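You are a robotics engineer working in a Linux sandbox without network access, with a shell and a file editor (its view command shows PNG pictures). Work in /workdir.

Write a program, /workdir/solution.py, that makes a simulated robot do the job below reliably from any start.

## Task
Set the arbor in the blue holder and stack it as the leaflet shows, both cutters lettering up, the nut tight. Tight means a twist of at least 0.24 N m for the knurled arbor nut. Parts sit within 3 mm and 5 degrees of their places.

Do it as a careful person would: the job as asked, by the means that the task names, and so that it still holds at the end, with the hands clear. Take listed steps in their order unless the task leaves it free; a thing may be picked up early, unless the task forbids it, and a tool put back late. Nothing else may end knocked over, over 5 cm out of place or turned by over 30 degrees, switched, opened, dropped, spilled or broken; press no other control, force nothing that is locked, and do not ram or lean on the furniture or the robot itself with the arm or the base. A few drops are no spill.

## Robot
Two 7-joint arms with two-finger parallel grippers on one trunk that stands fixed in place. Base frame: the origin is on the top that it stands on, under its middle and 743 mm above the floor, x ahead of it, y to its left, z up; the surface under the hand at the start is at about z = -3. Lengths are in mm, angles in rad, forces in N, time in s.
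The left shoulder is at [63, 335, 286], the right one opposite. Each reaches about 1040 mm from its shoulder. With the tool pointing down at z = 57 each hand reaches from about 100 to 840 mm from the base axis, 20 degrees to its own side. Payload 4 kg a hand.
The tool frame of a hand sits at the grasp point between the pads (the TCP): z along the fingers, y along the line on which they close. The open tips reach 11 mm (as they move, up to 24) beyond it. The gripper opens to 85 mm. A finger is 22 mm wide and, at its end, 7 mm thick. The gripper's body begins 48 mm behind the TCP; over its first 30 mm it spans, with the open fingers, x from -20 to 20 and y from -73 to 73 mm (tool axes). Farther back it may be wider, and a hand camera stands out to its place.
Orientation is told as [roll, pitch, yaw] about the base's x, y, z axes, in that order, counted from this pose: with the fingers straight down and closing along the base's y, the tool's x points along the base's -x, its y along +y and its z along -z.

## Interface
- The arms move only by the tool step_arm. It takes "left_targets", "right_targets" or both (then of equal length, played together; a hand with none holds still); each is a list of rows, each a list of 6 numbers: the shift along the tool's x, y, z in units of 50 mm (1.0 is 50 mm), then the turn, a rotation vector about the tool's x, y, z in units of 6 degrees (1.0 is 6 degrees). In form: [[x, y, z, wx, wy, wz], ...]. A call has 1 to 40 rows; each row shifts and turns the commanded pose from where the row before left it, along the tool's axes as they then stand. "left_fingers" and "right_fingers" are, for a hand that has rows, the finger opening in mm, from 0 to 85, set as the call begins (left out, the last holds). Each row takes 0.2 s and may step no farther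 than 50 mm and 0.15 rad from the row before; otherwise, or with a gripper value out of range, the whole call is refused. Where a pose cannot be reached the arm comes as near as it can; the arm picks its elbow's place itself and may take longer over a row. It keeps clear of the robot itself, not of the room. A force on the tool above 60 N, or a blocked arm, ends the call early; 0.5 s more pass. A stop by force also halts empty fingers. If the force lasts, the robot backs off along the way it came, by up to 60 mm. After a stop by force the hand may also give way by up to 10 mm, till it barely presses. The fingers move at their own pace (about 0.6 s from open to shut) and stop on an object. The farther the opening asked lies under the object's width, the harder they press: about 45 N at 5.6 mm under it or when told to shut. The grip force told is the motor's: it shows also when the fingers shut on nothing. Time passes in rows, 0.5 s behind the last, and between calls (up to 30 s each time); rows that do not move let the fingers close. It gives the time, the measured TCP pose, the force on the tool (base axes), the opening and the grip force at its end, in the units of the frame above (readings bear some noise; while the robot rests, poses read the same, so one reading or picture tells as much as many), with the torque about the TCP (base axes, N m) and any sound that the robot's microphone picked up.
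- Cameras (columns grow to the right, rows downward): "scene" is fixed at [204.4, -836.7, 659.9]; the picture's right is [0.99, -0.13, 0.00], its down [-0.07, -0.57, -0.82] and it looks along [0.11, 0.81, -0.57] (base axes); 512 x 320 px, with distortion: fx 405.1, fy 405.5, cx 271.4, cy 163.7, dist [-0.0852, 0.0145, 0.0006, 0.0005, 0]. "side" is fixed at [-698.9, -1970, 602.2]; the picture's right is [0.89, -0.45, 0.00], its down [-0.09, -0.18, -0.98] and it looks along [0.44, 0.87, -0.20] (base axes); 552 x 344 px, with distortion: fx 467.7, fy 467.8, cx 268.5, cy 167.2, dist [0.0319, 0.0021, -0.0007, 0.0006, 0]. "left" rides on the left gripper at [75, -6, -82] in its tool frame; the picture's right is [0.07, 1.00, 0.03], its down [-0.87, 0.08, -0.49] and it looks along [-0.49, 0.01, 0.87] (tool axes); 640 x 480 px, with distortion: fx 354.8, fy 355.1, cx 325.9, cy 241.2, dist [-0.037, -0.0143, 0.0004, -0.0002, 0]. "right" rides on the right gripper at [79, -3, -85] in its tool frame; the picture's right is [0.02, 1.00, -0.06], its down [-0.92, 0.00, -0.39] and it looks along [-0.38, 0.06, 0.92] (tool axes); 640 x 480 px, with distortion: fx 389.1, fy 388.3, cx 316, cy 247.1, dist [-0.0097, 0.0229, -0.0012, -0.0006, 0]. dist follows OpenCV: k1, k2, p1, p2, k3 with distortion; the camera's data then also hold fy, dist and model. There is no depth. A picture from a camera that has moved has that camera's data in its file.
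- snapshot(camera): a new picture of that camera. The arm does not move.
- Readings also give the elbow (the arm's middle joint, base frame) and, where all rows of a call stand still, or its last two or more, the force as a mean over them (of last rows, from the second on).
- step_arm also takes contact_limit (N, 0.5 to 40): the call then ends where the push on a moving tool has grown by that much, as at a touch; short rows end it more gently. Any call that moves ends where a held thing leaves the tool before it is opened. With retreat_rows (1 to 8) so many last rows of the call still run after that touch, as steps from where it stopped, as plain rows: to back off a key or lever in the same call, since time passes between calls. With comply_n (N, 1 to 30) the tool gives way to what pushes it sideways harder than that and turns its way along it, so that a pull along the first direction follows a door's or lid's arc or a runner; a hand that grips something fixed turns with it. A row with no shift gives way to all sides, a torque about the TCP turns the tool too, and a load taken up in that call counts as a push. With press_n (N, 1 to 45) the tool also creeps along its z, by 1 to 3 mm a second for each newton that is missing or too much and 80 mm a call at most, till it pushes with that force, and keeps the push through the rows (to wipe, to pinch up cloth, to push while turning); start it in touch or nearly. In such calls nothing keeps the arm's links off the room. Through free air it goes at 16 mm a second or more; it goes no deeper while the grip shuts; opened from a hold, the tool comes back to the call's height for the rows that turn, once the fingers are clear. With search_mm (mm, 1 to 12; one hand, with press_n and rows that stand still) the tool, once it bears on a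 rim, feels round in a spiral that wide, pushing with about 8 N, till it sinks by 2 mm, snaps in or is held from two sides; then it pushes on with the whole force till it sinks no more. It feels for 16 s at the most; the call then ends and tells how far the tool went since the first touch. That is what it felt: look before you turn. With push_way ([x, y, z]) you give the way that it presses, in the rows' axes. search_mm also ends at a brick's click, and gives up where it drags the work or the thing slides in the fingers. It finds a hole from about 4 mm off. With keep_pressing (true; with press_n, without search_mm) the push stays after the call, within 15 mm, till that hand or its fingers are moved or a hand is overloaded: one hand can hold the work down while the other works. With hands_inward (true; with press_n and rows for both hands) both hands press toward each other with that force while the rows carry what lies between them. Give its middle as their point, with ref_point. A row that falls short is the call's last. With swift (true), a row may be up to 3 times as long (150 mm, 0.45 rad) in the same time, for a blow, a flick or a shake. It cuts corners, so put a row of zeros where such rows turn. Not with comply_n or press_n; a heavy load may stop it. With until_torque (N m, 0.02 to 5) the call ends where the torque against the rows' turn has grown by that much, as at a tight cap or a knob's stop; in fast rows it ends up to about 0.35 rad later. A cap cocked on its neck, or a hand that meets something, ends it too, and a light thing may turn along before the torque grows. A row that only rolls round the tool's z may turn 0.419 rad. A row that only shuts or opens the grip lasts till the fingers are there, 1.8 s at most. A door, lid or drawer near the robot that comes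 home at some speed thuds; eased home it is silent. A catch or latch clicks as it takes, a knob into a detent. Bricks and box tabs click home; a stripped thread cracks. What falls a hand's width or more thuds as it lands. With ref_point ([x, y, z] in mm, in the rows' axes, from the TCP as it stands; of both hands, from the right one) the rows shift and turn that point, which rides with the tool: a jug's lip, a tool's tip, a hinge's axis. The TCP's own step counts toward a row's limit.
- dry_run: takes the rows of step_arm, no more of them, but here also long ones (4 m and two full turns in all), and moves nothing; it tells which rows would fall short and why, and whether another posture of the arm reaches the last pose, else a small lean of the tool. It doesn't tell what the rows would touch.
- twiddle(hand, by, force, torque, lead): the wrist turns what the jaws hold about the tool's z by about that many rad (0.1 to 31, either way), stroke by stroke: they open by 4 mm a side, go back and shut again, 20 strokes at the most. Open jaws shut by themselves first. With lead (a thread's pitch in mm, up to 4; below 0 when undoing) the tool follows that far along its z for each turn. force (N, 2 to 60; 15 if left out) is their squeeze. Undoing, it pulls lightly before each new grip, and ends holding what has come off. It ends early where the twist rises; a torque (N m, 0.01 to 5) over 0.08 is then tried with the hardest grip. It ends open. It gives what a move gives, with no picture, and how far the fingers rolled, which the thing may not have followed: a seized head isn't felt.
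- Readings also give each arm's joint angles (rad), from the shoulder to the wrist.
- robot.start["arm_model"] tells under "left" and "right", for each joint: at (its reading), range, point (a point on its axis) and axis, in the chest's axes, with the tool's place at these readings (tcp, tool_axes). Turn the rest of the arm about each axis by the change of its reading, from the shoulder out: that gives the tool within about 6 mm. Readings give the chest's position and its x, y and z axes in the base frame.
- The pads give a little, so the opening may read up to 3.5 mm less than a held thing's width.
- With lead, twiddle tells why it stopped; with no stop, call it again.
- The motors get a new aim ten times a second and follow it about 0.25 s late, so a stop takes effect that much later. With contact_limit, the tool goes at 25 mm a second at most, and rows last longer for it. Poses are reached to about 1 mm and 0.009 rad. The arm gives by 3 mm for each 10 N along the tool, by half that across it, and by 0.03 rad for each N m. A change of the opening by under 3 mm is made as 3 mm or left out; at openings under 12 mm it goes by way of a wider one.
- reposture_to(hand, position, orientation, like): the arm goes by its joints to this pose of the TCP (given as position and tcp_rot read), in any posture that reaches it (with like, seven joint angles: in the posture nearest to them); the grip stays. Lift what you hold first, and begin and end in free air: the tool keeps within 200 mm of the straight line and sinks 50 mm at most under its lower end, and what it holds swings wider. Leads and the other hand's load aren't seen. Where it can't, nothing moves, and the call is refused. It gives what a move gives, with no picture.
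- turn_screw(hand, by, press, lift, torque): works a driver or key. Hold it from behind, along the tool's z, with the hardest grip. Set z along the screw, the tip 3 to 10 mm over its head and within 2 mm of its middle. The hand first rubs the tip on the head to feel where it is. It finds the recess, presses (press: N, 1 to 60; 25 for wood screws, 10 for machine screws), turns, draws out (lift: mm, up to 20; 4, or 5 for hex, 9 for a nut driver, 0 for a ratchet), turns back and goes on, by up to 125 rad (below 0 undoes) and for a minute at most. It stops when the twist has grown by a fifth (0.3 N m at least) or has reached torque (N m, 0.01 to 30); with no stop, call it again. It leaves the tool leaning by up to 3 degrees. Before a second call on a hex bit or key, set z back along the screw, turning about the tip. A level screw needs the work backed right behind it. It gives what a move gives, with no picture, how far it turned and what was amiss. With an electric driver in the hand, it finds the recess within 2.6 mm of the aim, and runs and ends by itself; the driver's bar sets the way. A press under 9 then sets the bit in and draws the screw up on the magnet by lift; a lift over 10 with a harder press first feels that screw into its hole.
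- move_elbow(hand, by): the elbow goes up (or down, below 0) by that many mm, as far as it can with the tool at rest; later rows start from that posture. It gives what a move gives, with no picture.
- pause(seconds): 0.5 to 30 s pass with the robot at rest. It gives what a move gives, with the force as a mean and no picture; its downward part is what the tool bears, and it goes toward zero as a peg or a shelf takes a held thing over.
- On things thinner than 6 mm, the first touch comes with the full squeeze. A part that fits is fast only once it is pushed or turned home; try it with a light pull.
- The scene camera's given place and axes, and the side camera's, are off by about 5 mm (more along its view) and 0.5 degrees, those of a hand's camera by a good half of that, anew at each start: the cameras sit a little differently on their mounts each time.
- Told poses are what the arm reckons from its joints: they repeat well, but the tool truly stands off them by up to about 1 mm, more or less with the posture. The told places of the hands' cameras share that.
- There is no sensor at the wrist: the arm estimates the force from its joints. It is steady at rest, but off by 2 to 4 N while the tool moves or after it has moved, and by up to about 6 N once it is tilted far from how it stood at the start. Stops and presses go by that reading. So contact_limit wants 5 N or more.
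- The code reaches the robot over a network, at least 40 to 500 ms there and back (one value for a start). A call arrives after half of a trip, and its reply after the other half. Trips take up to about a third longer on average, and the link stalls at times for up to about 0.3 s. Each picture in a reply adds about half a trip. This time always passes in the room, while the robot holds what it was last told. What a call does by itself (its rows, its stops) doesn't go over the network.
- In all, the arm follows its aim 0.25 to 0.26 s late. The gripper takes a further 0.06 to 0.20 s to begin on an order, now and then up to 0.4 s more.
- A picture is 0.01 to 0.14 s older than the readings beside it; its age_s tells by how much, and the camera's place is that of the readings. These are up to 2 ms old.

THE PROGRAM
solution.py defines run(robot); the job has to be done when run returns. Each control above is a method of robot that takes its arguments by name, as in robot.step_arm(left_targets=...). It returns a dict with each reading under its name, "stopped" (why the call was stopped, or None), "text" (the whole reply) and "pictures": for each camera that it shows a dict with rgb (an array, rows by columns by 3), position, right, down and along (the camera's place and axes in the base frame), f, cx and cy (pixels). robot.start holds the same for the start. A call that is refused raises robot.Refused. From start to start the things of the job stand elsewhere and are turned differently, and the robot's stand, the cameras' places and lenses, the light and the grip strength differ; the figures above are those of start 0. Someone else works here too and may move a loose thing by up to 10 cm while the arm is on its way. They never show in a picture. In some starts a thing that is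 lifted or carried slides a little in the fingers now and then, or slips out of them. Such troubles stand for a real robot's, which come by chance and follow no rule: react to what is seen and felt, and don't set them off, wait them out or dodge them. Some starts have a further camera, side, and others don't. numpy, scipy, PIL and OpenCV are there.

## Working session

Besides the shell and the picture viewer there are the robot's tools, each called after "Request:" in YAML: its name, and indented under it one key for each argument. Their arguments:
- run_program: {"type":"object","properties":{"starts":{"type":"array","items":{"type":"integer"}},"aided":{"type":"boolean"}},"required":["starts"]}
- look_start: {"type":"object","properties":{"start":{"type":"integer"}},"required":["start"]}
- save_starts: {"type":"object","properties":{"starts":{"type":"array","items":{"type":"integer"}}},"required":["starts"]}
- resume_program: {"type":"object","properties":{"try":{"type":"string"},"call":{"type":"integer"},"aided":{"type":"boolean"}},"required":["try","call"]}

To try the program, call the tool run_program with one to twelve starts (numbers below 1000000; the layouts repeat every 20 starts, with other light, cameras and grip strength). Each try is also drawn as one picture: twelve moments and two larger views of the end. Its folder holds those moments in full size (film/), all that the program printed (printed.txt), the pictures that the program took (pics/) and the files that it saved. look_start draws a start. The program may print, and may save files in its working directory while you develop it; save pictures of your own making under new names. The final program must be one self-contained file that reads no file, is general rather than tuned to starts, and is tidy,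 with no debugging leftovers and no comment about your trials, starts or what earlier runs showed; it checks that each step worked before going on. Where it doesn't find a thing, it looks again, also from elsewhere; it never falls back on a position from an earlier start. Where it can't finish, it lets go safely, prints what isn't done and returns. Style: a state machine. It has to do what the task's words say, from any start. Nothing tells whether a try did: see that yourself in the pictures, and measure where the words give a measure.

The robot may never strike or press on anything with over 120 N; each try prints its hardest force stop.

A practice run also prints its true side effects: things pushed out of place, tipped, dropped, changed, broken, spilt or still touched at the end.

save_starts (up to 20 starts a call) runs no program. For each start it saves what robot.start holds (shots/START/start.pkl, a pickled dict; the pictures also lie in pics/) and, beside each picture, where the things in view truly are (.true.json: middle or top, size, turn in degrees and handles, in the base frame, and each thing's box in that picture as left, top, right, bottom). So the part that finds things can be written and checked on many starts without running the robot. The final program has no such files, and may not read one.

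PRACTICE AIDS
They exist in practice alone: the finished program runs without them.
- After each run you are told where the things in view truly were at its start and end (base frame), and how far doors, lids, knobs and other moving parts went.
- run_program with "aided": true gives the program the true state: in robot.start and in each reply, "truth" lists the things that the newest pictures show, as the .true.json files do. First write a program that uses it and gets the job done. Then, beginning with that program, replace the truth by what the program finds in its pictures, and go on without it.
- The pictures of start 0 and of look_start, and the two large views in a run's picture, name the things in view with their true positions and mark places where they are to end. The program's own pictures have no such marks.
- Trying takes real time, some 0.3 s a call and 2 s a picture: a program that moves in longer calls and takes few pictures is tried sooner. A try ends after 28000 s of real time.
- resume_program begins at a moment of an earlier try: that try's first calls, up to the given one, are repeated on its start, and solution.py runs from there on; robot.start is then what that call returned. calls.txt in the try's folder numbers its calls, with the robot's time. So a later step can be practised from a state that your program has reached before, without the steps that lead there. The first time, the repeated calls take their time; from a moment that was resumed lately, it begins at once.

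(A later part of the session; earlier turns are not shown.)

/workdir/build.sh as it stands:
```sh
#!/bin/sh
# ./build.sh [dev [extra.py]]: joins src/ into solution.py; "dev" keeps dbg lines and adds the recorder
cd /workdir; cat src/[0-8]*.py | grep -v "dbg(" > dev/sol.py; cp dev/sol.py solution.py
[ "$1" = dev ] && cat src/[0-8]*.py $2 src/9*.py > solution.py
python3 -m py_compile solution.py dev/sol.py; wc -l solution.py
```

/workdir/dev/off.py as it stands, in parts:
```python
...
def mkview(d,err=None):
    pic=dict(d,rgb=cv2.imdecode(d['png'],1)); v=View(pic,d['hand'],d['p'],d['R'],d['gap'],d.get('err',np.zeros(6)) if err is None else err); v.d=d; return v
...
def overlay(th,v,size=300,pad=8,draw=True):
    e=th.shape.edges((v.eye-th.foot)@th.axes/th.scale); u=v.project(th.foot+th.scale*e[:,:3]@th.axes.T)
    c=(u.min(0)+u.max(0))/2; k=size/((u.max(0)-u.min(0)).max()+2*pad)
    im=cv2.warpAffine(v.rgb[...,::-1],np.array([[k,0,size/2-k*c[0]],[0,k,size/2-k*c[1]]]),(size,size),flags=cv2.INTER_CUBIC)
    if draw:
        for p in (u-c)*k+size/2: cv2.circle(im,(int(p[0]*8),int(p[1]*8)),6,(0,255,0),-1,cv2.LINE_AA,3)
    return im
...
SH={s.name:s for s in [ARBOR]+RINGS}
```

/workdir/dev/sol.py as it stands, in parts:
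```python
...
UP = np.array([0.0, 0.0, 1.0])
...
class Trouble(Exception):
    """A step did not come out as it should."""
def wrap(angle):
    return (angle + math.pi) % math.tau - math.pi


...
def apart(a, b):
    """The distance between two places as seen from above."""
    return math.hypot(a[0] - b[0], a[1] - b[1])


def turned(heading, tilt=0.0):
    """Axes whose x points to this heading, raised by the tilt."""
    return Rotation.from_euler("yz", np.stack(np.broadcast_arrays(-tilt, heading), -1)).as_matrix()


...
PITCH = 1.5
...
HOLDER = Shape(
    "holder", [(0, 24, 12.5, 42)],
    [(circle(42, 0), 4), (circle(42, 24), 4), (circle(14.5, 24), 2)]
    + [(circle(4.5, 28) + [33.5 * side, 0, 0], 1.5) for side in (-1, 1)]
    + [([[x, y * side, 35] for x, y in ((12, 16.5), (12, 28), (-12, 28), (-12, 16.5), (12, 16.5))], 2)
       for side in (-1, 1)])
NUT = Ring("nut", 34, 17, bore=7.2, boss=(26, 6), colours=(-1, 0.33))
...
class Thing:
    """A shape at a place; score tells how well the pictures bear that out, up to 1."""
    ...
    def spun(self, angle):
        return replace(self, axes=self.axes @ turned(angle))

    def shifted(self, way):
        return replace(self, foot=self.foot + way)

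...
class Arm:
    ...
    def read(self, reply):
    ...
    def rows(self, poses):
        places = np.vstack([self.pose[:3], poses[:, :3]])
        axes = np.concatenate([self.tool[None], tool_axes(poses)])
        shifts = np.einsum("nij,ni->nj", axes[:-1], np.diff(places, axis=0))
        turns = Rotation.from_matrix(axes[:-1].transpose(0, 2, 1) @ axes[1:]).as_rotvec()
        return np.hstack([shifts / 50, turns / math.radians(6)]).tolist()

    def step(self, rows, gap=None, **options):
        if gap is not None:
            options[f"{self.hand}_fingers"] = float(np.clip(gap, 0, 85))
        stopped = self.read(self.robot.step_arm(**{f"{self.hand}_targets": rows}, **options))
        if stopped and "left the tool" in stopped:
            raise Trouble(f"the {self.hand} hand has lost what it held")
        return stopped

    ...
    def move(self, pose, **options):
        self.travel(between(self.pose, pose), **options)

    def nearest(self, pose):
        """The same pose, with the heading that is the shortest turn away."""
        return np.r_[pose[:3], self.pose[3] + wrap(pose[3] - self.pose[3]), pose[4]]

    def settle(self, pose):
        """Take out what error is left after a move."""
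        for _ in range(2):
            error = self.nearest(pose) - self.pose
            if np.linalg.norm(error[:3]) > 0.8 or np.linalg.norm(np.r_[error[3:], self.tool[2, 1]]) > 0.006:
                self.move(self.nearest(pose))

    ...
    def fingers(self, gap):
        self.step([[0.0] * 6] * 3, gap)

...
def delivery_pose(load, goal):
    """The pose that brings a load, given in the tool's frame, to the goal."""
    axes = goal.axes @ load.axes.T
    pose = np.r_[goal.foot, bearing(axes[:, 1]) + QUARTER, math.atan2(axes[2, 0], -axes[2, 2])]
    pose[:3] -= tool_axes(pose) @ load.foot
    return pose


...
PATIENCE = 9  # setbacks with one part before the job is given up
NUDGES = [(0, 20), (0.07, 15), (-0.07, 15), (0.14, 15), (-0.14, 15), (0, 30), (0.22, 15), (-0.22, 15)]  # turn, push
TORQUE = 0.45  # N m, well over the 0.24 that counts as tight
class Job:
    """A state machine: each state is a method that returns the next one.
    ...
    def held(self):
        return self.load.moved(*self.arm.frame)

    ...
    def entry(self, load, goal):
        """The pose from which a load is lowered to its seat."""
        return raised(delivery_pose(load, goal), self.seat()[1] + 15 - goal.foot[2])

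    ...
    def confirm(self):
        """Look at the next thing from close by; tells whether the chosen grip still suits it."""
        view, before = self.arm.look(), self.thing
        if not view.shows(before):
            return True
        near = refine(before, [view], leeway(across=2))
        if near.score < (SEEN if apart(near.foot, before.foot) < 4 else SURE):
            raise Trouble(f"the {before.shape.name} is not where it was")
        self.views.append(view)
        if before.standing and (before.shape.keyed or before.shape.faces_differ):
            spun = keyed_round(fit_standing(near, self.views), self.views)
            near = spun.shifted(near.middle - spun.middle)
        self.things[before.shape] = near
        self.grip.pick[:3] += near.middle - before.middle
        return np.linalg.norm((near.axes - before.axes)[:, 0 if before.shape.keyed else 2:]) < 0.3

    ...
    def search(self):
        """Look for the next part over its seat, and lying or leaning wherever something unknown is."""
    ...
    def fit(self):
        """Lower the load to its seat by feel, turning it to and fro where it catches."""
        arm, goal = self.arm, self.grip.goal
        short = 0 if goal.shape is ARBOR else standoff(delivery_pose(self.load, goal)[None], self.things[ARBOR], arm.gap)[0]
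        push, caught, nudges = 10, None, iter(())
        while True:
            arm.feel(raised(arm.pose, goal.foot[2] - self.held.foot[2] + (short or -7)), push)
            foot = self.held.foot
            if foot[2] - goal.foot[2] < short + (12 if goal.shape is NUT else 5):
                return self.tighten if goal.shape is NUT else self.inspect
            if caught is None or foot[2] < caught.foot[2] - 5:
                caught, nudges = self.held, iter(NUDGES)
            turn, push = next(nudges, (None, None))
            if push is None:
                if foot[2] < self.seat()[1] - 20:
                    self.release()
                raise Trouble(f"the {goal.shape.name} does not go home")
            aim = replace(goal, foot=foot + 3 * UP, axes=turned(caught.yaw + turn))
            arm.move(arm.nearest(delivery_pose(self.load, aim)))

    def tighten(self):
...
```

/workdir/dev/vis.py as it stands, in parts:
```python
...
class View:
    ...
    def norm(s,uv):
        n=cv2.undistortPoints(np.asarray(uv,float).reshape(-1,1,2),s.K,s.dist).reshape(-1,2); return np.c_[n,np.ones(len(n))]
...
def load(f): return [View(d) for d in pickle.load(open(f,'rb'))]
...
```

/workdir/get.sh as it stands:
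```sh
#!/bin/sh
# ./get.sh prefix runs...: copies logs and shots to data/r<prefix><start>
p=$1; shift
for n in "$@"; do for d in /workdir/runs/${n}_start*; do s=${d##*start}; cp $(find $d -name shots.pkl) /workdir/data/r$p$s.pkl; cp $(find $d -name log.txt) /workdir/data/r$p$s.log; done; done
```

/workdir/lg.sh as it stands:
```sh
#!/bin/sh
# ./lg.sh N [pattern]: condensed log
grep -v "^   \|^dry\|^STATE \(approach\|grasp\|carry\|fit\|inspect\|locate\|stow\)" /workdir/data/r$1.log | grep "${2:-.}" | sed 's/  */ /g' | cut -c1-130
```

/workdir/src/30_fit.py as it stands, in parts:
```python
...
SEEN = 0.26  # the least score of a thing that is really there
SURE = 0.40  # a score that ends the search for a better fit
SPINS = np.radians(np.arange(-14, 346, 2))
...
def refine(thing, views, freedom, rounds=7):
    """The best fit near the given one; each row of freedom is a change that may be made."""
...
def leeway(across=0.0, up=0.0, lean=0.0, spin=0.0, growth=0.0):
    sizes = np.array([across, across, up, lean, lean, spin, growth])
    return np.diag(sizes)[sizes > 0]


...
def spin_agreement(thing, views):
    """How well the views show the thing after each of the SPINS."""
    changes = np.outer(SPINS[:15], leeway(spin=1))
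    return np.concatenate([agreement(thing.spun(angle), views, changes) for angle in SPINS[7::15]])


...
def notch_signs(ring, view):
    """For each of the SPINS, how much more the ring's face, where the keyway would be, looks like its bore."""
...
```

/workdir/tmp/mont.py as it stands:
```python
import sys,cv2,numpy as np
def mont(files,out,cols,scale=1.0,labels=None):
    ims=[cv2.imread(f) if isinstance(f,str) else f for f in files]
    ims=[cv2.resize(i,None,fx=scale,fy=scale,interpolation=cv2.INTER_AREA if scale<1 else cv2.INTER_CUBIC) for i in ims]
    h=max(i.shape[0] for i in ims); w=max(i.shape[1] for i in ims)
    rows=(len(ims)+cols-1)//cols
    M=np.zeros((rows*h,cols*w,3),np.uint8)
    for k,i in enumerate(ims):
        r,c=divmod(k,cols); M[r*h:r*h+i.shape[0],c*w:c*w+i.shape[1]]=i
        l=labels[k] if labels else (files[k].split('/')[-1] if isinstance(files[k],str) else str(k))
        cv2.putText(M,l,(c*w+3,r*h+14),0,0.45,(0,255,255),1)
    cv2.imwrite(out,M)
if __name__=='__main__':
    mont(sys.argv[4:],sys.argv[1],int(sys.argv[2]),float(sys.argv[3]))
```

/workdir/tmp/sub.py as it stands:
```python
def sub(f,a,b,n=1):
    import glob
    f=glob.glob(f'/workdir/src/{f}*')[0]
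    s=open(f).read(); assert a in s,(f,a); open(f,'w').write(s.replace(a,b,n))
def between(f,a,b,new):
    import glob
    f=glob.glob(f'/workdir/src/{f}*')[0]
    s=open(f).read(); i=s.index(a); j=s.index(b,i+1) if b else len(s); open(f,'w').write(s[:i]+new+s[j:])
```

```bash
cd /workdir && ls data/*.log | tr '\n' ' '; cat > tmp/t15.py <<'E'
import re,pickle,glob,numpy as np
np.set_printoptions(precision=2,suppress=True,linewidth=170)
L=pickle.load(open('data/LT.pkl','rb'))
TN={'arbor':'stub arbor','short collar':'short collar','long collar':'long collar','large cutter':'large slab cutter','small cutter':'small slab cutter','running bush':'running bush','nut':'knurled arbor nut'}
vec=lambda l:np.array(re.search(r'\[([^]]*)\]',l).group(1).split(),float)
R=[]
for f in sorted(glob.glob('data/r[d-z][0-9]*.log')):
    s=int(re.search(r'(\d+)',f).group(1));T=L[s%20];F={};bad=set();rows=[]
    for l in open(f):
        if l.startswith('CAL'): dz=float(l.split()[1])-T['stub arbor']['foot_top_z'][0]
        if l.startswith('FOUND'): F[l[6:l.index('[')].strip()]=vec(l)
        if l.startswith('STATE choose'): n=l[13:].strip()
        if l.startswith('TROUBLE'): bad.add(n)
        if l.startswith('GRIP'): h=l.split()[1][0];p=vec(l);N=[]
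        if l.startswith('NEAR'): N.append(vec(l))
        if l.startswith('BASE') and n not in bad and len(N)==2:
            t=np.array(T[TN[n]]['centre']);u=np.array([np.cos(p[3]),np.sin(p[3]),0])
            if np.linalg.norm((F[n]-t)[:2])<5: rows.append((h,(F[n]-t)@u,(N[0]-t)@u,(N[1]-t)@u,vec(l)[0],vec(l)[2]))
    for h in 'lr':
        a=np.array([r[1:] for r in rows if r[0]==h])
        if len(a): print(s,h,len(a),'dz %.1f'%dz,a.mean(0))
    R+=[r[1:] for r in rows]
R=np.array(R);print(R.mean(0),R.std(0));print(np.corrcoef(R.T));print((R[:,0]+R[:,2]).std()/2,(R[:,:3].mean(1)).std())
E
python3 tmp/t15.py
```

```text
data/r21.log data/r23.log data/r24.log data/r25.log data/r26.log data/r30.log data/r33.log data/r34.log data/r47.log data/r48.log data/r49.log data/r51.log data/r52.log data/r55.log data/r56.log data/r60.log data/ra25.log data/rb27.log data/rb28.log data/rb29.log data/rb31.log data/rb32.log data/rb35.log data/rb36.log data/rb37.log data/rb38.log data/rb39.log data/rc32.log data/rc39.log data/rc60.log data/rd41.log data/rd42.log data/rd43.log data/rd44.log data/rd45.log data/rd46.log data/rd50.log data/rd53.log data/rd54.log data/rd57.log data/rd58.log data/rd59.log data/rd72.log data/rd80.log 41 l 3 dz 0.5 [ 0.74  0.76  0.54 -1.42  1.74]
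41 r 3 dz 0.5 [-0.62 -0.43 -0.49  0.2  -0.28]
42 l 1 dz -1.2 [ 0.53  0.38  0.14  0.19 -0.25]
42 r 5 dz -1.2 [ 0.22 -0.19 -0.19 -0.56  0.67]
43 l 4 dz -0.2 [ 0.55  0.26  0.16 -0.36  0.28]
43 r 3 dz -0.2 [-0.75 -0.95 -1.14 -0.58  0.39]
44 l 4 dz 1.4 [ 0.19  0.45  0.72 -1.29  1.66]
44 r 3 dz 1.4 [ 0.06  0.23  0.12 -1.79  2.27]
45 r 7 dz 0.2 [-0.08  0.18  0.3  -1.01  0.88]
46 l 2 dz 0.0 [ 0.14 -0.14 -0.19 -0.37  0.29]
46 r 5 dz 0.0 [-0.47 -0.44 -0.47 -0.75  0.64]
50 l 3 dz 0.0 [ 0.44 -0.05  0.5  -2.52  2.53]
50 r 3 dz 0.0 [-0.39 -0.19  0.28 -1.42  1.68]
53 l 1 dz 1.8 [ 1.98  1.13  1.86 -1.44  1.23]
53 r 6 dz 1.8 [-0.01  0.54  1.48 -1.65  2.05]
54 l 4 dz 1.9 [ 0.08  0.42  1.1  -1.36  1.5 ]
54 r 3 dz 1.9 [ 0.09  0.02  0.47 -1.39  2.12]
57 l 1 dz -1.1 [ 1.6   1.47  0.28  0.73 -1.04]
57 r 6 dz -1.1 [ 0.58 -0.5  -1.24 -0.83  0.94]
58 l 4 dz -0.3 [-0.43 -0.2  -0.15 -0.54  0.52]
58 r 3 dz -0.3 [-0.28 -0.7  -0.65 -0.17  0.3 ]
59 l 7 dz 2.5 [-0.14  0.57  1.   -1.5   1.8 ]
72 l 5 dz 0.8 [-0.58 -0.27  0.25 -1.09  1.47]
72 r 2 dz 0.8 [-0.25 -0.47  0.25 -1.65  1.94]
80 l 2 dz -0.5 [ 0.03 -0.4  -0.38 -1.16  1.33]
80 r 5 dz -0.5 [-0.61 -0.43 -0.54 -0.36  0.73]
[-0.02 -0.01  0.14 -0.99  1.15] [0.7  0.63 0.85 0.97 1.08]
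[[ 1.    0.52  0.25 -0.04  0.06]
 [ 0.52  1.    0.78 -0.11  0.13]
 [ 0.25  0.78  1.   -0.38  0.39]
 [-0.04 -0.11 -0.38  1.   -0.93]
 [ 0.06  0.13  0.39 -0.93  1.  ]]
0.6151780710044698 0.5962884937028281
```

```bash
cd /workdir && cp -r src src_v2b
PYTHONPATH=tmp python3 - <<'E'
from sub import *
sub('80','''NUDGES = [(0, 20), (0.07, 15), (-0.07, 15), (0.14, 15), (-0.14, 15), (0, 30), (0.22, 15), (-0.22, 15)]  # turn, push''',
'''NUDGES = [(0.07, 15), (-0.07, 15), (0, 25), (0.14, 15), (-0.14, 15), (0.22, 15), (-0.22, 15), (0, 30)]  # turn, push''')
sub('80','''push, caught, nudges = 10, None, iter(())''','''push, caught, nudges = 10, math.inf, []''')
sub('80','''            if caught is None or foot[2] < caught.foot[2] - 5:
                caught, nudges = self.held, iter(NUDGES)
            turn, push = next(nudges, (None, None))
            if push is None:
''','''            if foot[2] < caught - 5:
                caught, nudges = foot[2], [(wrap(self.held.yaw - goal.yaw), 20)] + NUDGES
            if not nudges:
''')
sub('80','''            aim = replace(goal, foot=foot + 3 * UP, axes=turned(caught.yaw + turn))
            arm.move(arm.nearest(delivery_pose(self.load, aim)))
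''','''            turn, push = nudges.pop(0)
            arm.move(arm.nearest(delivery_pose(self.load, replace(goal.spun(turn), foot=foot + 3 * UP))))
''')
sub('80','''        if near.score < (SEEN if apart(near.foot, before.foot) < 4 else SURE):
            raise Trouble(f"the {before.shape.name} is not where it was")
''','''        if near.score < (SEEN if apart(near.foot, before.foot) < 4 else SURE):
            raise Trouble(f"the {before.shape.name} is not where it was")
        if apart(near.foot, before.foot) < 3:  # within the cameras' errors, so the mean is best
            near = near.shifted((before.foot - near.foot) / 2)
''')
E
cat > dev/expC.py <<'E'


# ---- EXPERIMENT: forced catches, interrupted tightening, breakaway
_DONE = set(); _fit0, _tighten0, _inspect0 = Job.fit, Job.tighten, Job.inspect
def _fitx(self):
    s = self.todo[0]
    odd = int(abs(self.things[HOLDER].foot[0]) // 40) % 2
    if s.name in (('arbor', 'large cutter'), ('short collar', 'small cutter'))[odd] and s not in _DONE:
        _DONE.add(s); self.grip.goal = self.grip.goal.spun(-0.6 * np.sign(self.arm.joints[6] * -self.arm.side)); self.arm.settle(self.entry(self.load, self.grip.goal))
    return _fit0(self)
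def _tightenx(self):
    if NUT not in _DONE:
        _DONE.add(NUT); self.load = None
        self.arm.read(self.robot.twiddle(hand=self.arm.hand, by=10, force=15, torque=TORQUE, lead=PITCH))
        raise Trouble('forced')
    return _tighten0(self)
def _inspectx(self):
    if self.todo == [NUT]:
        a = self.arm; a.fingers(0); T = [a.torque[2]]
        for k in range(14):
            a.step([[0, 0, 0, 0, 0, -0.6]] + [[0.0] * 6] * 2); T.append(a.torque[2])
        print('BREAKAWAY', np.array(T))
    return _inspect0(self)
Job.fit, Job.tighten, Job.inspect = _fitx, _tightenx, _inspectx
E
./build.sh dev dev/expC.py
```

```text
1663 solution.py
```

Request:
run_program:
  starts: [57,41,53,54]
  aided: true

```text
start 57: the program ran to its end; ended at 1495 s after 634 calls; force stops 0; side effects: none; picture: runs/032_start57/film.png
truly, at the start (base frame, mm): stub arbor middle [180.0, 244.0, 99.0], turned -80.0 degrees; short collar middle [170.0, 151.0, 0.0], turned 105.0 degrees; large slab cutter middle [109.0, 231.0, 7.0], turned 123.0 degrees; long collar middle [284.0, 246.0, 4.0], turned 21.0 degrees; small slab cutter middle [203.0, -206.0, 4.0], turned 12.0 degrees; running bush middle [248.0, 183.0, 1.0], turned 174.0 degrees; knurled arbor nut middle [285.0, 26.0, 3.0], turned -97.0 degrees; arbor block middle [416.0, 361.0, 21.0], turned -47.0 degrees; leaflet middle [590.0, 263.0, 126.0], turned -103.0 degrees; anti-seize paste tin middle [660.0, 547.0, 24.0], turned -72.0 degrees
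truly, at the end (base frame, mm): stub arbor middle [324.0, 142.0, 27.0], turned 91.0 degrees; large slab cutter middle [324.0, 142.0, 57.0], turned 92.0 degrees; long collar middle [324.0, 142.0, 79.0], turned 92.0 degrees; small slab cutter middle [324.0, 142.0, 98.0], turned 93.0 degrees; running bush middle [324.0, 142.0, 115.0], turned -42.0 degrees; knurled arbor nut middle [324.0, 142.0, 131.0], turned 106.0 degrees
fit: the arbor does not go home
fit: the large cutter does not go home
grasp: the left hand has lost what it held
carry: the right hand has lost what it held
tighten: forced
BREAKAWAY [ 0.09 -0.1  -0.27 -0.14 -0.08 -0.11 -0.01  0.04 -0.01  0.    0.12  0.09  0.08  0.1   0.13]
The arbor is stacked and its nut is tight.
real 1174 pics 178

start 41: the program ran to its end; ended at 1917 s after 723 calls; force stops 0; side effects: none; picture: runs/032_start41/film.png
truly, at the start (base frame, mm): stub arbor middle [382.0, 52.0, 102.0], turned 88.0 degrees; short collar middle [206.0, 367.0, 3.0], turned 107.0 degrees; large slab cutter middle [232.0, -283.0, 10.0], turned 48.0 degrees; long collar middle [204.0, 21.0, 7.0], turned 159.0 degrees; small slab cutter middle [4.0, -106.0, 7.0], turned 129.0 degrees; running bush middle [304.0, -41.0, 4.0], turned 45.0 degrees; knurled arbor nut middle [217.0, 152.0, 6.0], turned -172.0 degrees; leaflet middle [555.0, 64.0, 132.0], turned -89.0 degrees; arbor block middle [360.0, 173.0, 24.0], turned -39.0 degrees; micrometer case middle [542.0, -418.0, 13.0], turned -64.0 degrees
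truly, at the end (base frame, mm): stub arbor middle [287.0, 41.0, 30.0], turned 83.0 degrees; large slab cutter middle [288.0, 40.0, 60.0], turned 82.0 degrees; long collar middle [288.0, 40.0, 82.0], turned 82.0 degrees; small slab cutter middle [288.0, 40.0, 101.0], turned 84.0 degrees; running bush middle [287.0, 40.0, 118.0], turned 128.0 degrees; knurled arbor nut middle [287.0, 41.0, 134.0], turned 56.0 degrees
fit: the short collar does not go home
fit: the short collar does not go home
fit: the right hand did not arrive: out of reach
approach: the short collar is not where it was
grasp: the large cutter is not where it was
fit: the small cutter does not go home
tighten: forced
BREAKAWAY [-0.19 -0.43 -0.34 -0.18 -0.4  -0.51 -0.39 -0.35 -0.31 -0.29 -0.26 -0.13 -0.17 -0.01 -0.12]
The arbor is stacked and its nut is tight.
real 1697 pics 205

start 53: the program ran to its end; ended at 1492 s after 661 calls; force stops 0; side effects: none; picture: runs/032_start53/film.png
truly, at the start (base frame, mm): stub arbor middle [199.0, 513.0, 100.0], turned -163.0 degrees; short collar middle [346.0, 19.0, 1.0], turned -97.0 degrees; large slab cutter middle [304.0, 114.0, 7.0], turned -80.0 degrees; long collar middle [177.0, 135.0, 4.0], turned 46.0 degrees; small slab cutter middle [403.0, 91.0, 5.0], turned -112.0 degrees; running bush middle [167.0, 218.0, 2.0], turned -111.0 degrees; knurled arbor nut middle [301.0, 9.0, 3.0], turned 82.0 degrees; anti-seize paste tin middle [451.0, 675.0, 25.0], turned -53.0 degrees; leaflet middle [538.0, 275.0, 137.0], turned -81.0 degrees; arbor block middle [236.0, 422.0, 22.0], turned -54.0 degrees
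truly, at the end (base frame, mm): stub arbor middle [273.0, 196.0, 28.0], turned -76.0 degrees; short collar middle [274.0, 196.0, 39.0], turned -76.0 degrees; large slab cutter middle [274.0, 196.0, 57.0], turned -79.0 degrees; long collar middle [273.0, 196.0, 79.0], turned -74.0 degrees; small slab cutter middle [273.0, 196.0, 99.0], turned -75.0 degrees; running bush middle [273.0, 196.0, 116.0], turned -10.0 degrees; knurled arbor nut middle [273.0, 196.0, 131.0], turned 39.0 degrees
fit: the arbor does not go home
fit: the right hand did not arrive: out of reach
fit: the right hand did not arrive: out of reach
approach: the large cutter is not where it was
grasp: the right hand has lost what it held
grasp: the right hand has lost what it held
fit: the right hand did not arrive: out of reach
tighten: forced
BREAKAWAY [-0.06 -0.26 -0.32 -0.36 -0.27 -0.33 -0.31 -0.24 -0.21 -0.1  -0.1  -0.07  0.02  0.08  0.16]
The arbor is stacked and its nut is tight.
real 1234 pics 186

start 54: the program ran to its end; ended at 998 s after 400 calls; force stops 0; side effects: none; picture: runs/032_start54/film.png
truly, at the start (base frame, mm): stub arbor middle [443.0, 25.0, 98.0], turned -99.0 degrees; short collar middle [303.0, 69.0, -1.0], turned -41.0 degrees; large slab cutter middle [364.0, 80.0, 6.0], turned -124.0 degrees; long collar middle [511.0, 334.0, 3.0], turned -153.0 degrees; small slab cutter middle [239.0, -175.0, 3.0], turned 69.0 degrees; running bush middle [352.0, -124.0, 0.0], turned 138.0 degrees; knurled arbor nut middle [319.0, -16.0, 2.0], turned -8.0 degrees; arbor block middle [423.0, 341.0, 38.0], turned -102.0 degrees; leaflet middle [649.0, 161.0, 135.0], turned -99.0 degrees; micrometer case middle [588.0, -373.0, 8.0], turned -153.0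 degrees
truly, at the end (base frame, mm): stub arbor middle [353.0, 161.0, 26.0], turned -97.0 degrees; short collar middle [353.0, 161.0, 37.0], turned -101.0 degrees; large slab cutter middle [353.0, 161.0, 56.0], turned -97.0 degrees; long collar middle [353.0, 161.0, 78.0], turned -96.0 degrees; small slab cutter middle [353.0, 161.0, 97.0], turned -94.0 degrees; running bush middle [353.0, 161.0, 114.0], turned 45.0 degrees; knurled arbor nut middle [353.0, 161.0, 130.0], turned -77.0 degrees
fit: the right hand did not arrive: out of reach
fit: the large cutter does not go home
tighten: forced
BREAKAWAY [-0.14 -0.41 -0.63 -0.62 -0.53 -0.38 -0.34 -0.29 -0.18 -0.16 -0.25 -0.17  0.02 -0.09 -0.2 ]
The arbor is stacked and its nut is tight.
real 935 pics 108
```

```bash
cd /workdir && ./get.sh c 032; for s in 57 53 41; do echo "== $s"; ./lg.sh c$s "choose\|GRIP\|TROUBLE\|SEARCH\|PARK\|TWIST" | cut -c1-100; done
```

```text
== 57
STATE choose arbor
GRIP right 4 [180.54 244.96 176.95 1.33 0. ] 42.0 straight
TROUBLE the arbor does not go home
SEARCH [324.44 143.35 36.15] [0. 0. 1.] -119 0.51
STATE choose arbor
GRIP left 0 [324.44 143.35 114.92 -2.08 0. ] 42.0 straight
STATE choose short collar
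GRIP right 3 [171.55 152.78 19.28 1.83 0. ] 54.0 straight
STATE choose large cutter
GRIP right 14 [112.9 228.88 24.27 5.5 -0.3 ] 76.0 straight
TROUBLE the large cutter does not go home
SEARCH [324.68 142.08 114.92] [0. 0. 1.] 119 0.47
STATE choose large cutter
GRIP left 2 [324.68 142.08 131.19 4.16 0. ] 76.0 straight
STATE choose long collar
GRIP right 1 [285.44 247.7 19.28 1.38 0. ] 54.0 straight
STATE choose long collar
GRIP right 1 [285.53 246.78 19.28 2.78 0. ] 54.0 straight
STATE choose long collar
GRIP right 1 [285.7 246.63 19.28 1.2 0. ] 54.0 straight
STATE choose small cutter
GRIP left 0 [ 204.59 -205.14 18.5 5.65 0. ] 66.0 straight
TROUBLE the left hand has lost what it held
STATE choose small cutter
GRIP left 0 [ 204.52 -203.75 18.5 0.1 0. ] 66.0 straight
STATE choose running bush
GRIP right 9 [248.86 184.24 18.64 2.67 0. ] 60.0 straight
STATE choose nut
GRIP right 0 [285.96 26.97 18.64 -0.04 0. ] 60.0 straight
TROUBLE the right hand has lost what it held
STATE choose nut
GRIP left 42 [271.09 107.69 20.86 3.9 -0.3 ] 60.0 via the bench
PARK [-0.44 0.33 0.21]
STATE choose nut
GRIP left 0 [300. -0. 18.64 6.67 0. ] 60.0 straight
TROUBLE forced
SEARCH [324.07 142.54 135.62] [0. 0. 1.] -4 0.55
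STATE choose nut
GRIP right 0 [324.07 142.54 152.58 1.6 0. ] 60.0 straight
TWIST None 3.6 3.6
TWIST None 1.9 1.2
TWIST the twist at the wrist rose to the torque asked for -0.8 -0.8
STATE choose 
== 53
STATE choose arbor
GRIP left 6 [200.79 510.04 180.75 -0.09 0. ] 42.0 straight
TROUBLE the arbor does not go home
SEARCH [274.16 194.37 39.39] [0. 0. 1.] 141 0.49
STATE choose arbor
GRIP right 1 [274.16 194.37 118.16 5.81 0. ] 42.0 straight
TROUBLE the right hand did not arrive: out of reach
PARK [ 0.47 -1.89 -2.99]
STATE choose arbor
GRIP right 0 [390.29 -90.32 180.8 0.72 -0. ] 42.0 straight
STATE choose short collar
GRIP right 3 [346.37 18.51 23.08 0.17 0. ] 54.0 straight
STATE choose large cutter
GRIP right 3 [304.47 113.14 25.75 -0.99 0. ] 76.0 straight
TROUBLE the right hand did not arrive: out of reach
PARK [-0.23 0.08 -8.15]
STATE choose large cutter
GRIP right 2 [420. -30.02 25.8 -0. 0. ] 76.0 straight
TROUBLE the large cutter is not where it was
STATE choose large cutter
GRIP right 2 [414.37 -31.38 25.75 1.64 0. ] 76.0 straight
STATE choose long collar
GRIP right 0 [178.41 134.22 23.08 1.59 0. ] 54.0 straight
STATE choose small cutter
GRIP right 2 [402.78 89.76 22.3 2.89 0. ] 66.0 straight
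STATE choose running bush
GRIP right 1 [167.77 216.36 22.44 3.5 0. ] 60.0 straight
TROUBLE the right hand has lost what it held
STATE choose running bush
GRIP right 10 [193.26 165.63 22.44 2.69 0. ] 60.0 straight
TROUBLE the right hand has lost what it held
STATE choose running bush
GRIP right 12 [214.37 152.8 24.67 3.75 -0.3 ] 60.0 straight
TROUBLE the right hand did not arrive: out of reach
PARK [ 0.45 0.07 -1.59]
STATE choose running bush
GRIP right 1 [420.17 -29.98 22.82 2.23 0. ] 60.0 straight
STATE choose nut
GRIP right 1 [301.31 8.61 22.44 0.36 0. ] 60.0 straight
TROUBLE forced
SEARCH [274.02 194.83 138.34] [0. 0. 1.] 4 0.53
STATE choose nut
GRIP left 5 [274.02 194.83 155.3 0.07 0. ] 60.0 straight
TWIST None 2.8 2.5
TWIST None -1.3 0.1
TWIST the twist at the wrist rose to the torque asked for -1.6 -1.8
STATE choose 
== 41
STATE choose arbor
GRIP right 0 [382.48 50.95 181.27 7.4 0. ] 42.0 straight
STATE choose short collar
GRIP right 12 [208.67 361.32 25.8 1.89 0.3 ] 54.0 straight
TROUBLE the short collar does not go home
SEARCH [287.33 40. 114.09] [0. 0. 1.] 148 0.38
SEARCH [475. 165.02 17.05] [-0.01 1. -0. ] -180 0.21
SEARCH [104.16 373.77 10.45] [0.03 0.93 0.36] -2 0.16
SEARCH [110.23 347.81 5.47] [-0.89 -0.35 0.27] -77 0.12
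STATE choose short collar
GRIP left 3 [287.33 40. 134.19 4.46 0. ] 54.0 straight
STATE choose short collar
GRIP left 3 [287.45 40. 134.19 -1.06 0. ] 54.0 straight
STATE choose short collar
GRIP left 3 [287.41 39.91 134.19 4.33 0. ] 54.0 straight
STATE choose short collar
GRIP left 3 [287.39 39.93 134.19 -1.01 0. ] 54.0 straight
STATE choose short collar
GRIP left 3 [287.47 39.84 134.19 3.71 0. ] 54.0 straight
TROUBLE the short collar does not go home
SEARCH [287.31 40.31 113.49] [0. 0. 1.] 28 0.36
SEARCH [473.83 168.04 16.28] [-0.33 0.93 0.18] -164 0.22
SEARCH [104.87 373.76 9.86] [0.06 0.93 0.36] 31 0.14
SEARCH [311.58 -23.12 5.95] [ 0.26 0.96 -0.12] 164 0.14
STATE choose short collar
GRIP right 3 [287.31 40.31 133.59 1.11 0. ] 54.0 straight
STATE choose short collar
GRIP right 3 [287.57 40.23 133.59 -0.98 0. ] 54.0 straight
STATE choose short collar
GRIP right 3 [287.28 40.12 133.59 -3.11 0. ] 54.0 straight
TROUBLE the right hand did not arrive: out of reach
PARK [ 0.67 -0.96 -2.7 ]
STATE choose short collar
GRIP right 3 [ 359.76 -150.13 24.22 -1.32 -0. ] 54.0 straight
TROUBLE the short collar is not where it was
STATE choose short collar
GRIP left 3 [ 364.5 -132.84 23.6 4.04 0. ] 54.0 straight
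STATE choose large cutter
GRIP left 4 [ 231.28 -283.59 26.27 5.03 0. ] 76.0 straight
TROUBLE the large cutter is not where it was
STATE choose large cutter
GRIP left 14 [ 221.66 -359.42 28.6 3.99 0.3 ] 76.0 straight
STATE choose long collar
GRIP left 7 [204.2 20.17 23.6 7.36 0. ] 54.0 straight
STATE choose small cutter
GRIP left 12 [ 7.45 -110.44 25.08 5.38 -0.3 ] 66.0 straight
TROUBLE the small cutter does not go home
SEARCH [287.48 39.57 117.21] [0. 0. 1.] 116 0.37
SEARCH [462.65 255.63 9.29] [0.97 0.03 0.23] 96 0.16
SEARCH [102.01 368.13 14.13] [-0.04 -0.94 -0.33] 157 0.13
SEARCH [688.8 426.47 13.51] [ 0.8 -0.02 0.59] -89 0.13
STATE choose small cutter
GRIP right 0 [287.48 39.57 132.53 3.06 0. ] 66.0 straight
STATE choose running bush
GRIP right 12 [304.48 -41.96 22.96 4.99 0. ] 60.0 straight
STATE choose nut
GRIP right 0 [217.29 151.75 22.96 2.73 0. ] 60.0 straight
TROUBLE forced
SEARCH [287.64 40.03 140.15] [0. 0. 1.] -1 0.48
STATE choose nut
GRIP left 0 [287.64 40.03 157.11 3.33 0. ] 60.0 straight
TWIST None 3.8 3.8
TWIST None 1.4 1.4
TWIST the twist at the wrist rose to the torque asked for 0.4 -0.5
STATE choose 
```

```bash
cd /workdir && awk '/STATE choose long collar/,/STATE carry long/' data/rc57.log | grep "SPUN\|shot\|GRIP"; grep "FOUND long" data/rc57.log | head -3; f() { grep -v TXT | sed 's/ q \[[^]]*\]//; s/  */ /g' | cut -c1-170; }; echo; awk '/STATE carry large cutter/{n++} n==1' data/rc53.log | awk '/STATE survey/{exit} 1' | f | head -50
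```

```text
GRIP right 1 [285.44 247.7   19.28   1.38   0.  ] 54.0 straight
   shot 83
SPUN -129 True 0.49
GRIP right 1 [285.53 246.78  19.28   2.78   0.  ] 54.0 straight
   shot 84
SPUN 21 True 0.47
GRIP right 1 [285.7  246.63  19.28   1.2    0.  ] 54.0 straight
   shot 85
SPUN 20 True 0.47
   shot 86
SPUN 20 True 0.41
   shot 87
FOUND long collar [285.31 247.62  -6.82] True 20 0.5
FOUND long collar [285.47 247.76  -6.82] True 17 0.51
FOUND long collar [285.44 247.7   -6.82] True 19 0.49

STATE carry large cutter
 t483.0 r [273.7 194.4 178.2] [-0.916, 0.002] lean 0.002 g 49.6 F [-0.2 0.4 -1.9] T [ 0.07 0.01 -0.26] 
 t484.2 r [275.1 195.3 179.5] [-0.926, -0.01] lean -0.000 g 49.6 F [ 0.4 -0.3 -1.7] T [-0.04 0.03 -0.24] 
 t485.3 r [273.6 194.7 178.4] [-0.925, 0.002] lean 0.002 g 49.6 F [-0.3 0.2 -1.8] T [ 0.04 -0.1 -0.27] 
 shot 63
LOAD [-0.6 -0.46 1.07] [ 0.06 0.21 -0.21] 0.44 0.44 
 t486.8 r [274.7 194. 179.6] [-0.917, -0.002] lean -0.005 g 49.6 F [ 0. -1. -3.1] T [-0.05 -0.04 -0.31] 
 t487.9 r [274.2 195.5 178.3] [-0.925, 0.004] lean 0.002 g 49.6 F [ 0.6 -0.9 -2.1] T [ 0.02 0.11 -0.38] 
STATE fit large cutter
 t489.9 r [274.4 194.7 179.6] [-0.322, -0.007] lean -0.004 g 49.6 F [-0.6 1.1 -1.2] T [-0.09 -0.14 -0.22] 
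 t491.1 r [274.3 194.7 178.6] [-0.322, -0.007] lean -0.002 g 49.6 F [-0.7 0.7 -1.5] T [ 0. -0.15 -0.23] 
 t496.0 r [274.1 194.9 135.9] [-0.323, -0.005] lean 0.000 g 49.6 F [-0.7 0.6 -1.5] T [-0.06 -0.13 -0.18] stopped in row 22 (right hand): the force on the tool changed by 
FIT 10 15.0 [-0.32 0.14 59.9 ] 0
 t497.1 r [274. 195. 139.1] [-0.323, 0.004] lean 0.001 g 49.6 F [-0.7 0.2 -2. ] T [-0.12 -0.09 -0.06] 
 t499.2 r [273.8 195.2 135.6] [-0.323, 0.004] lean 0.001 g 49.6 F [-0.6 1.1 -0.9] T [-0.24 -0.01 -0.28] stopped in row 7 (right hand): the force on the tool changed by as
FIT 20 15.0 [-0.39 0.33 59.6 ] 0
 t500.4 r [274.2 195.3 139.1] [-0.252, -0.003] lean 0.000 g 49.6 F [-2.3 0.2 -1.7] T [-0.01 -0.13 -0.22] 
 t502.3 r [274.1 195.2 135.4] [-0.252, -0.002] lean 0.002 g 49.6 F [-1.5 0.1 -0.2] T [-0.08 -0.11 -0.1 ] stopped in row 7 (right hand): the force on the tool changed by a
FIT 15 15.0 [-0.26 0.35 59.4 ] 4
 t503.6 r [274. 195. 138.9] [-0.386, -0.004] lean 0.002 g 49.6 F [-2.1 0. -2.4] T [-0.24 -0.42 -0.2 ] 
 t505.5 r [274.2 195. 135.6] [-0.386, -0.004] lean 0.002 g 49.6 F [-0.9 0.4 -1.9] T [-0.25 -0.15 -0.11] stopped in row 6 (right hand): the force on the tool changed by as
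FIT 15 15.0 [-0.22 0.19 59.6 ] -4
 t506.6 r [274. 194.9 138.7] [-0.327, -0.005] lean -0.005 g 49.6 F [-2.6 1.2 -2.7] T [-0.08 -0.12 -0.31] 
 t508.9 r [274. 194.9 134.3] [-0.327, -0.001] lean -0.003 g 49.2 F [-1.7 1. -3.1] T [-0.18 -0.21 -0.05] stopped in row 9 (right hand): the force on the tool changed by as
FIT 25 15.0 [-0.29 0.19 58.3 ] 0
 t510.3 r [273.7 195. 138.2] [-0.182, -0.001] lean 0.002 g 49.2 F [-1.1 1.7 -1.6] T [ 0.17 -0.13 -0.14] 
 t512.2 r [274.2 195.3 133.8] [-0.182, -0.003] lean 0.002 g 49.2 F [-0.3 -0.1 0.6] T [-0.07 -0.14 -0.27] stopped in row 6 (right hand): the force on the tool changed by a
FIT 15 15.0 [-0.18 0.45 57.8 ] 8
 t513.7 r [274.1 194.8 136.5] [-0.46, -0.005] lean 0.002 g 49.2 F [-0.7 -0.2 -3.6] T [ 0.16 -0.1 -0.1 ] 
 t515.6 r [274.2 195. 133.8] [-0.458, -0.005] lean 0.004 g 49.2 F [-0.3 -0.3 -1.8] T [ 0.01 -0.19 -0.28] stopped in row 6 (right hand): the force on the tool changed by a
FIT 15 15.0 [-0.27 0.16 57.8 ] -8
 t517.1 r [274.1 195.3 136.7] [-0.112, 0.002] lean -0.003 g 49.2 F [-1.1 1.3 -2.4] T [ 0.08 -0.11 -0.28] 
 t518.9 r [274. 195.5 133.9] [-0.112, 0.0] lean -0.002 g 49.2 F [-0.8 1.3 -1.5] T [-0.28 -0.13 -0.09] stopped in row 6 (right hand): the force on the tool changed by as m
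FIT 15 15.0 [-0.28 0.75 57.9 ] 12
 t520.7 r [274.2 195. 136.8] [-0.538, -0.002] lean -0.002 g 49.2 F [ 0. 0.5 -3.6] T [-0.19 0.08 -0.14] 
 t522.5 r [273.8 194.6 133.9] [-0.536, -0.002] lean -0.002 g 49.2 F [ 0. -0.1 -2.2] T [ 0.01 -0.03 -0.18] stopped in row 6 (right hand): the force on the tool changed by 
FIT 15 15.0 [-0.51 -0.12 57.9 ] -12
 t523.9 r [274.1 195. 137.3] [-0.323, -0.002] lean -0.002 g 49.2 F [-0.6 1. -2.8] T [-0.06 -0.04 -0.35] 
 t528.6 r [276.1 195.1 106. ] [-0.327, -0.003] lean 0.002 g 48.8 F [-2.7 -7.3 20.6] T [-0.26 -0.01 -0.13] 
TROUBLE the right hand did not arrive: out of reach
STATE recover large cutter
 t529.8 r [276.1 195.1 105.8] [-0.325, -0.003] lean 0.002 g 48.8 F [-2.6 -7.1 20.4] T [-0.24 -0.01 -0.09] 
 t531.3 r [273.9 194.7 175.9] [-0.325, -0.002] lean 0.002 g 49.2 F [-1. 0.6 -2.6] T [-0.11 -0.14 -0.31] 
 t533.3 r [241. 114.1 420.7] [-0.325, -0.002] lean 0.004 g 49.2 F [-1. -0.3 -3.3] T [-0.02 -0.07 -0.23] 
 t538.1 r [309.8 -50.3 330.5] [0.796, 0.0] lean -0.003 g 49.2 F [-1.7 0.7 -1. ] T [-0.17 -0.11 -0.22] 
STATE park large cutter
 shot 64
LOAD [-1.76 -1.05 1.14] [-0.05 6.24 8.06] 0.04 0.1 
 t541.8 r [420.6 -29.5 186.1] [0.006, -0.003] lean 0.002 g 49.2 F [-0.4 1.6 -2.2] T [-0.18 -0.01 -0.35] 
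 t543.0 r [419.9 -30.5 187.4] [-0.004, -0.002] lean 0.002 g 49.2 F [-0.9 2.6 -2. ] T [-0.38 -0.07 -0.24] 
```

```bash
cd /workdir && f() { grep -v TXT | sed 's/ q \[[^]]*\]//; s/  */ /g' | cut -c1-170; }; awk '/STATE carry short collar/{n++} n==3' data/rc41.log | awk '/STATE survey/{exit} 1' | f | head -50
```

```text
STATE carry short collar
 t718.7 r [287.6 40. 176.5] [1.517, 0.0] lean -0.002 g 27.9 F [0.4 0.1 1.3] T [-0.13 0.02 0.04] 
 shot 83
LOAD [-0.43 -0.12 -0. ] [-2.52 -4.08 2.36] 0.34 0.45 SLID
 t721.0 r [288.3 39. 176.8] [1.554, 0.068] lean 0.003 g 27.9 F [-0.3 -0.7 1.4] T [0.03 0.02 0.01] 
 t722.5 r [287.2 38.2 177. ] [1.556, 0.071] lean -0.006 g 27.9 F [-0.1 0.3 1.7] T [-0.05 -0.02 0.1 ] 
STATE fit short collar
 t727.6 r [287.1 38.3 133.8] [1.555, 0.077] lean 0.005 g 27.9 F [-1.2 1.3 1.4] T [-0.22 -0.23 0.03] stopped in row 21 (right hand): the force on the tool changed by as mu
FIT 10 30.0 [-0.39 -0.07 72.02] 0
 t729.1 r [287.3 38.5 137.1] [1.555, 0.068] lean 0.003 g 27.9 F [-1.3 1.8 0.2] T [-0.16 -0.25 -0.06] 
 t731.4 r [287.4 38.5 133.6] [1.557, 0.066] lean -0.007 g 27.9 F [0.3 0.5 1.5] T [-0.12 -0.08 0.01] stopped in row 7 (right hand): the force on the tool changed by as muc
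FIT 20 30.0 [-0.41 -0.15 71.81] 0
 t732.9 r [287.4 38.2 136.8] [1.624, 0.07] lean 0.002 g 27.9 F [-1.3 2. 1.9] T [-0.18 -0.33 -0.04] 
 t735.0 r [287.3 38.4 133.2] [1.624, 0.07] lean 0.002 g 27.9 F [0.3 1.1 1. ] T [-0.37 0.13 0.12] stopped in row 6 (right hand): the force on the tool changed by as much a
FIT 15 30.0 [-0.37 -0.14 71.41] 4
 t736.7 r [287.1 38.3 135.6] [1.488, 0.066] lean -0.002 g 27.9 F [0.5 0.4 0.8] T [ 0.01 -0.04 0.07] 
 t738.8 r [286.9 38.1 133.3] [1.487, 0.07] lean -0.002 g 27.9 F [ 1.4 -0.4 0.7] T [0.08 0.11 0.05] stopped in row 6 (right hand): the force on the tool changed by as much
FIT 15 30.0 [-0.68 -0.46 71.51] -4
 t740.3 r [287.3 38.3 136.3] [1.559, 0.07] lean -0.002 g 27.9 F [ 1.2 -0.5 0. ] T [0.01 0.03 0. ] 
 t742.7 r [287.1 38.1 132.8] [1.559, 0.075] lean 0.001 g 27.9 F [0.9 1.7 0.9] T [-0.15 0.08 0.04] stopped in row 8 (right hand): the force on the tool changed by as much 
FIT 25 30.0 [-0.5 -0.32 71.02] 0
 t744.4 r [287.5 38.6 135.9] [1.699, 0.068] lean 0.002 g 27.9 F [-0.7 0.6 0.2] T [-0.29 -0.18 -0.12] 
 t746.5 r [287.3 38.5 132.5] [1.701, 0.068] lean 0.002 g 27.9 F [-0.9 -0.2 2.8] T [-0.09 -0.18 -0.11] stopped in row 6 (right hand): the force on the tool changed by as m
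FIT 15 30.0 [-0.47 -0.1 70.71] 8
 t748.4 r [287.1 38.2 135.4] [1.418, 0.066] lean -0.002 g 27.9 F [-0.2 1.8 0.8] T [-0.16 0.02 0.11] 
 t750.4 r [287.1 38.3 132.6] [1.418, 0.066] lean -0.002 g 27.9 F [-0.5 -0.3 1.7] T [ 0.13 -0.16 0.13] stopped in row 5 (right hand): the force on the tool changed by as m
FIT 15 30.0 [-0.4 -0.38 70.81] -8
 t752.2 r [287.3 37.9 136. ] [1.773, 0.075] lean 0.005 g 27.9 F [-0.2 1.8 0.6] T [-0.05 -0.1 -0.22] 
 t754.3 r [287.4 38.3 132.3] [1.773, 0.077] lean 0.004 g 27.9 F [-1.4 0.4 2.3] T [ 0.05 -0.37 0. ] stopped in row 6 (right hand): the force on the tool changed by as much
FIT 15 30.0 [-0.46 -0.06 70.52] 12
 t756.4 r [287.3 38.3 135.4] [1.337, 0.059] lean -0.007 g 27.9 F [-1.1 0.1 0.7] T [ 0.1 -0.24 0.03] 
 t758.4 r [286.5 38.4 132.4] [1.336, 0.065] lean 0.002 g 27.9 F [-0.4 1.4 1.3] T [-0.21 -0.2 -0.09] stopped in row 6 (right hand): the force on the tool changed by as muc
FIT 15 30.0 [-0.8 -0.35 70.61] -13
 t760.1 r [287.2 37.6 134.3] [1.558, 0.066] lean 0.002 g 27.9 F [ 0.4 2.5 -3.3] T [-0.38 0.16 0.06] 
 t765.0 r [287.4 41.2 105.4] [1.561, 0.08] lean 0.012 g 27.3 F [-4.6 -0.9 28.1] T [-0.03 -0.16 -0.07] 
TROUBLE the right hand did not arrive: out of reach
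STATE recover short collar
 t766.5 r [287.4 41.2 105.3] [1.561, 0.08] lean 0.011 g 27.3 F [-4.5 -0.8 28.1] T [-0.03 -0.15 -0.08] 
 t768.4 r [288.6 38.3 177.5] [1.561, 0.07] lean -0.010 g 27.3 F [-0.7 -0.7 0.8] T [ 0.03 -0.01 0.14] 
 t771.5 r [289.2 38.5 419.1] [1.561, 0.066] lean -0.003 g 27.3 F [0.5 0.5 0.1] T [-0.05 0.04 0.11] 
 t774.9 r [310.3 -49.6 330. ] [0.803, 0.002] lean -0.002 g 27.3 F [0.9 0.5 1.8] T [-0.15 0.05 -0.07] 
STATE park short collar
 shot 84
LOAD [-0.95 -3.16 9.58] [ 1.83 -0.56 3.1 ] 0.06 0.15 
 t781.4 r [ 359. -149.7 187.5] [-1.399, 0.072] lean 0.002 g 27.3 F [-1.3 -1.1 0.8] T [ 0.08 -0.23 0.09] 
 t782.9 r [ 359.3 -148.6 187.7] [-1.399, 0.072] lean 0.002 g 27.3 F [-1.6 -0.2 0.8] T [-0.12 -0.34 0.05] 
 shot 85
LOAD [-0.82 0.89 -3.07] [4.2 4.07 1.83] -0.0 0.08 
 t790.9 r [ 360. -148.8 40.7] [-1.399, 0.072] lean 0.002 g 27.3 F [0.3 0.7 1. ] T [-0.27 0.12 0.19] 
 t795.1 r [ 360.1 -149.5 21.7] [-1.398, 0.075] lean -0.005 g 27.3 F [-0.5 0.4 1.5] T [-0.15 -0.19 0.09] stopped in row 16 (right hand): the force on the tool changed by a
```

```bash
cd /workdir && export OMP_NUM_THREADS=1 OPENBLAS_NUM_THREADS=1 && cat > tmp/t16.py <<'E'
import sys; sys.path.insert(0,'dev')
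from off import *
D=pickle.load(open('data/rc57.pkl','rb'));o=[]
th=Thing(SH['long collar'],np.array([285.6,246,-6.8]),turned(0.))
for i in (83,84,85,86):
    v=mkview(D[i]);s=refine(th,[v],leeway(across=1.5,growth=.015))
    a,n=spin_agreement(s,[v]),notch_signs(s,v)
    k=lambda d:np.argmin(abs(wrap(SPINS-np.radians(d))))
    print(i,round(s.score,2),np.degrees(SPINS[[a.argmax(),n.argmax(),(a+.25*n).argmax()]]),(a-a.mean())[[k(21),k(-129)]]*10,n[[k(21),k(-129)]])
    o.append(overlay(s,v,draw=False))
    if i==83:o.append(overlay(s.spun(np.radians(-129)),v))
cv2.imwrite('tmp/m1.png',np.hstack(o))
E
python3 tmp/t16.py
```

```text
83 0.64 [20. 18. 20.] [ 0.4  -0.06] [0.27 0.01]
84 0.59 [22. 20. 22.] [ 0.36 -0.02] [0.16 0.01]
85 0.62 [20. 20. 20.] [ 0.38 -0.2 ] [0.31 0.02]
86 0.5 [20. 20. 20.] [0.32 0.01] [0.56 0.01]
```

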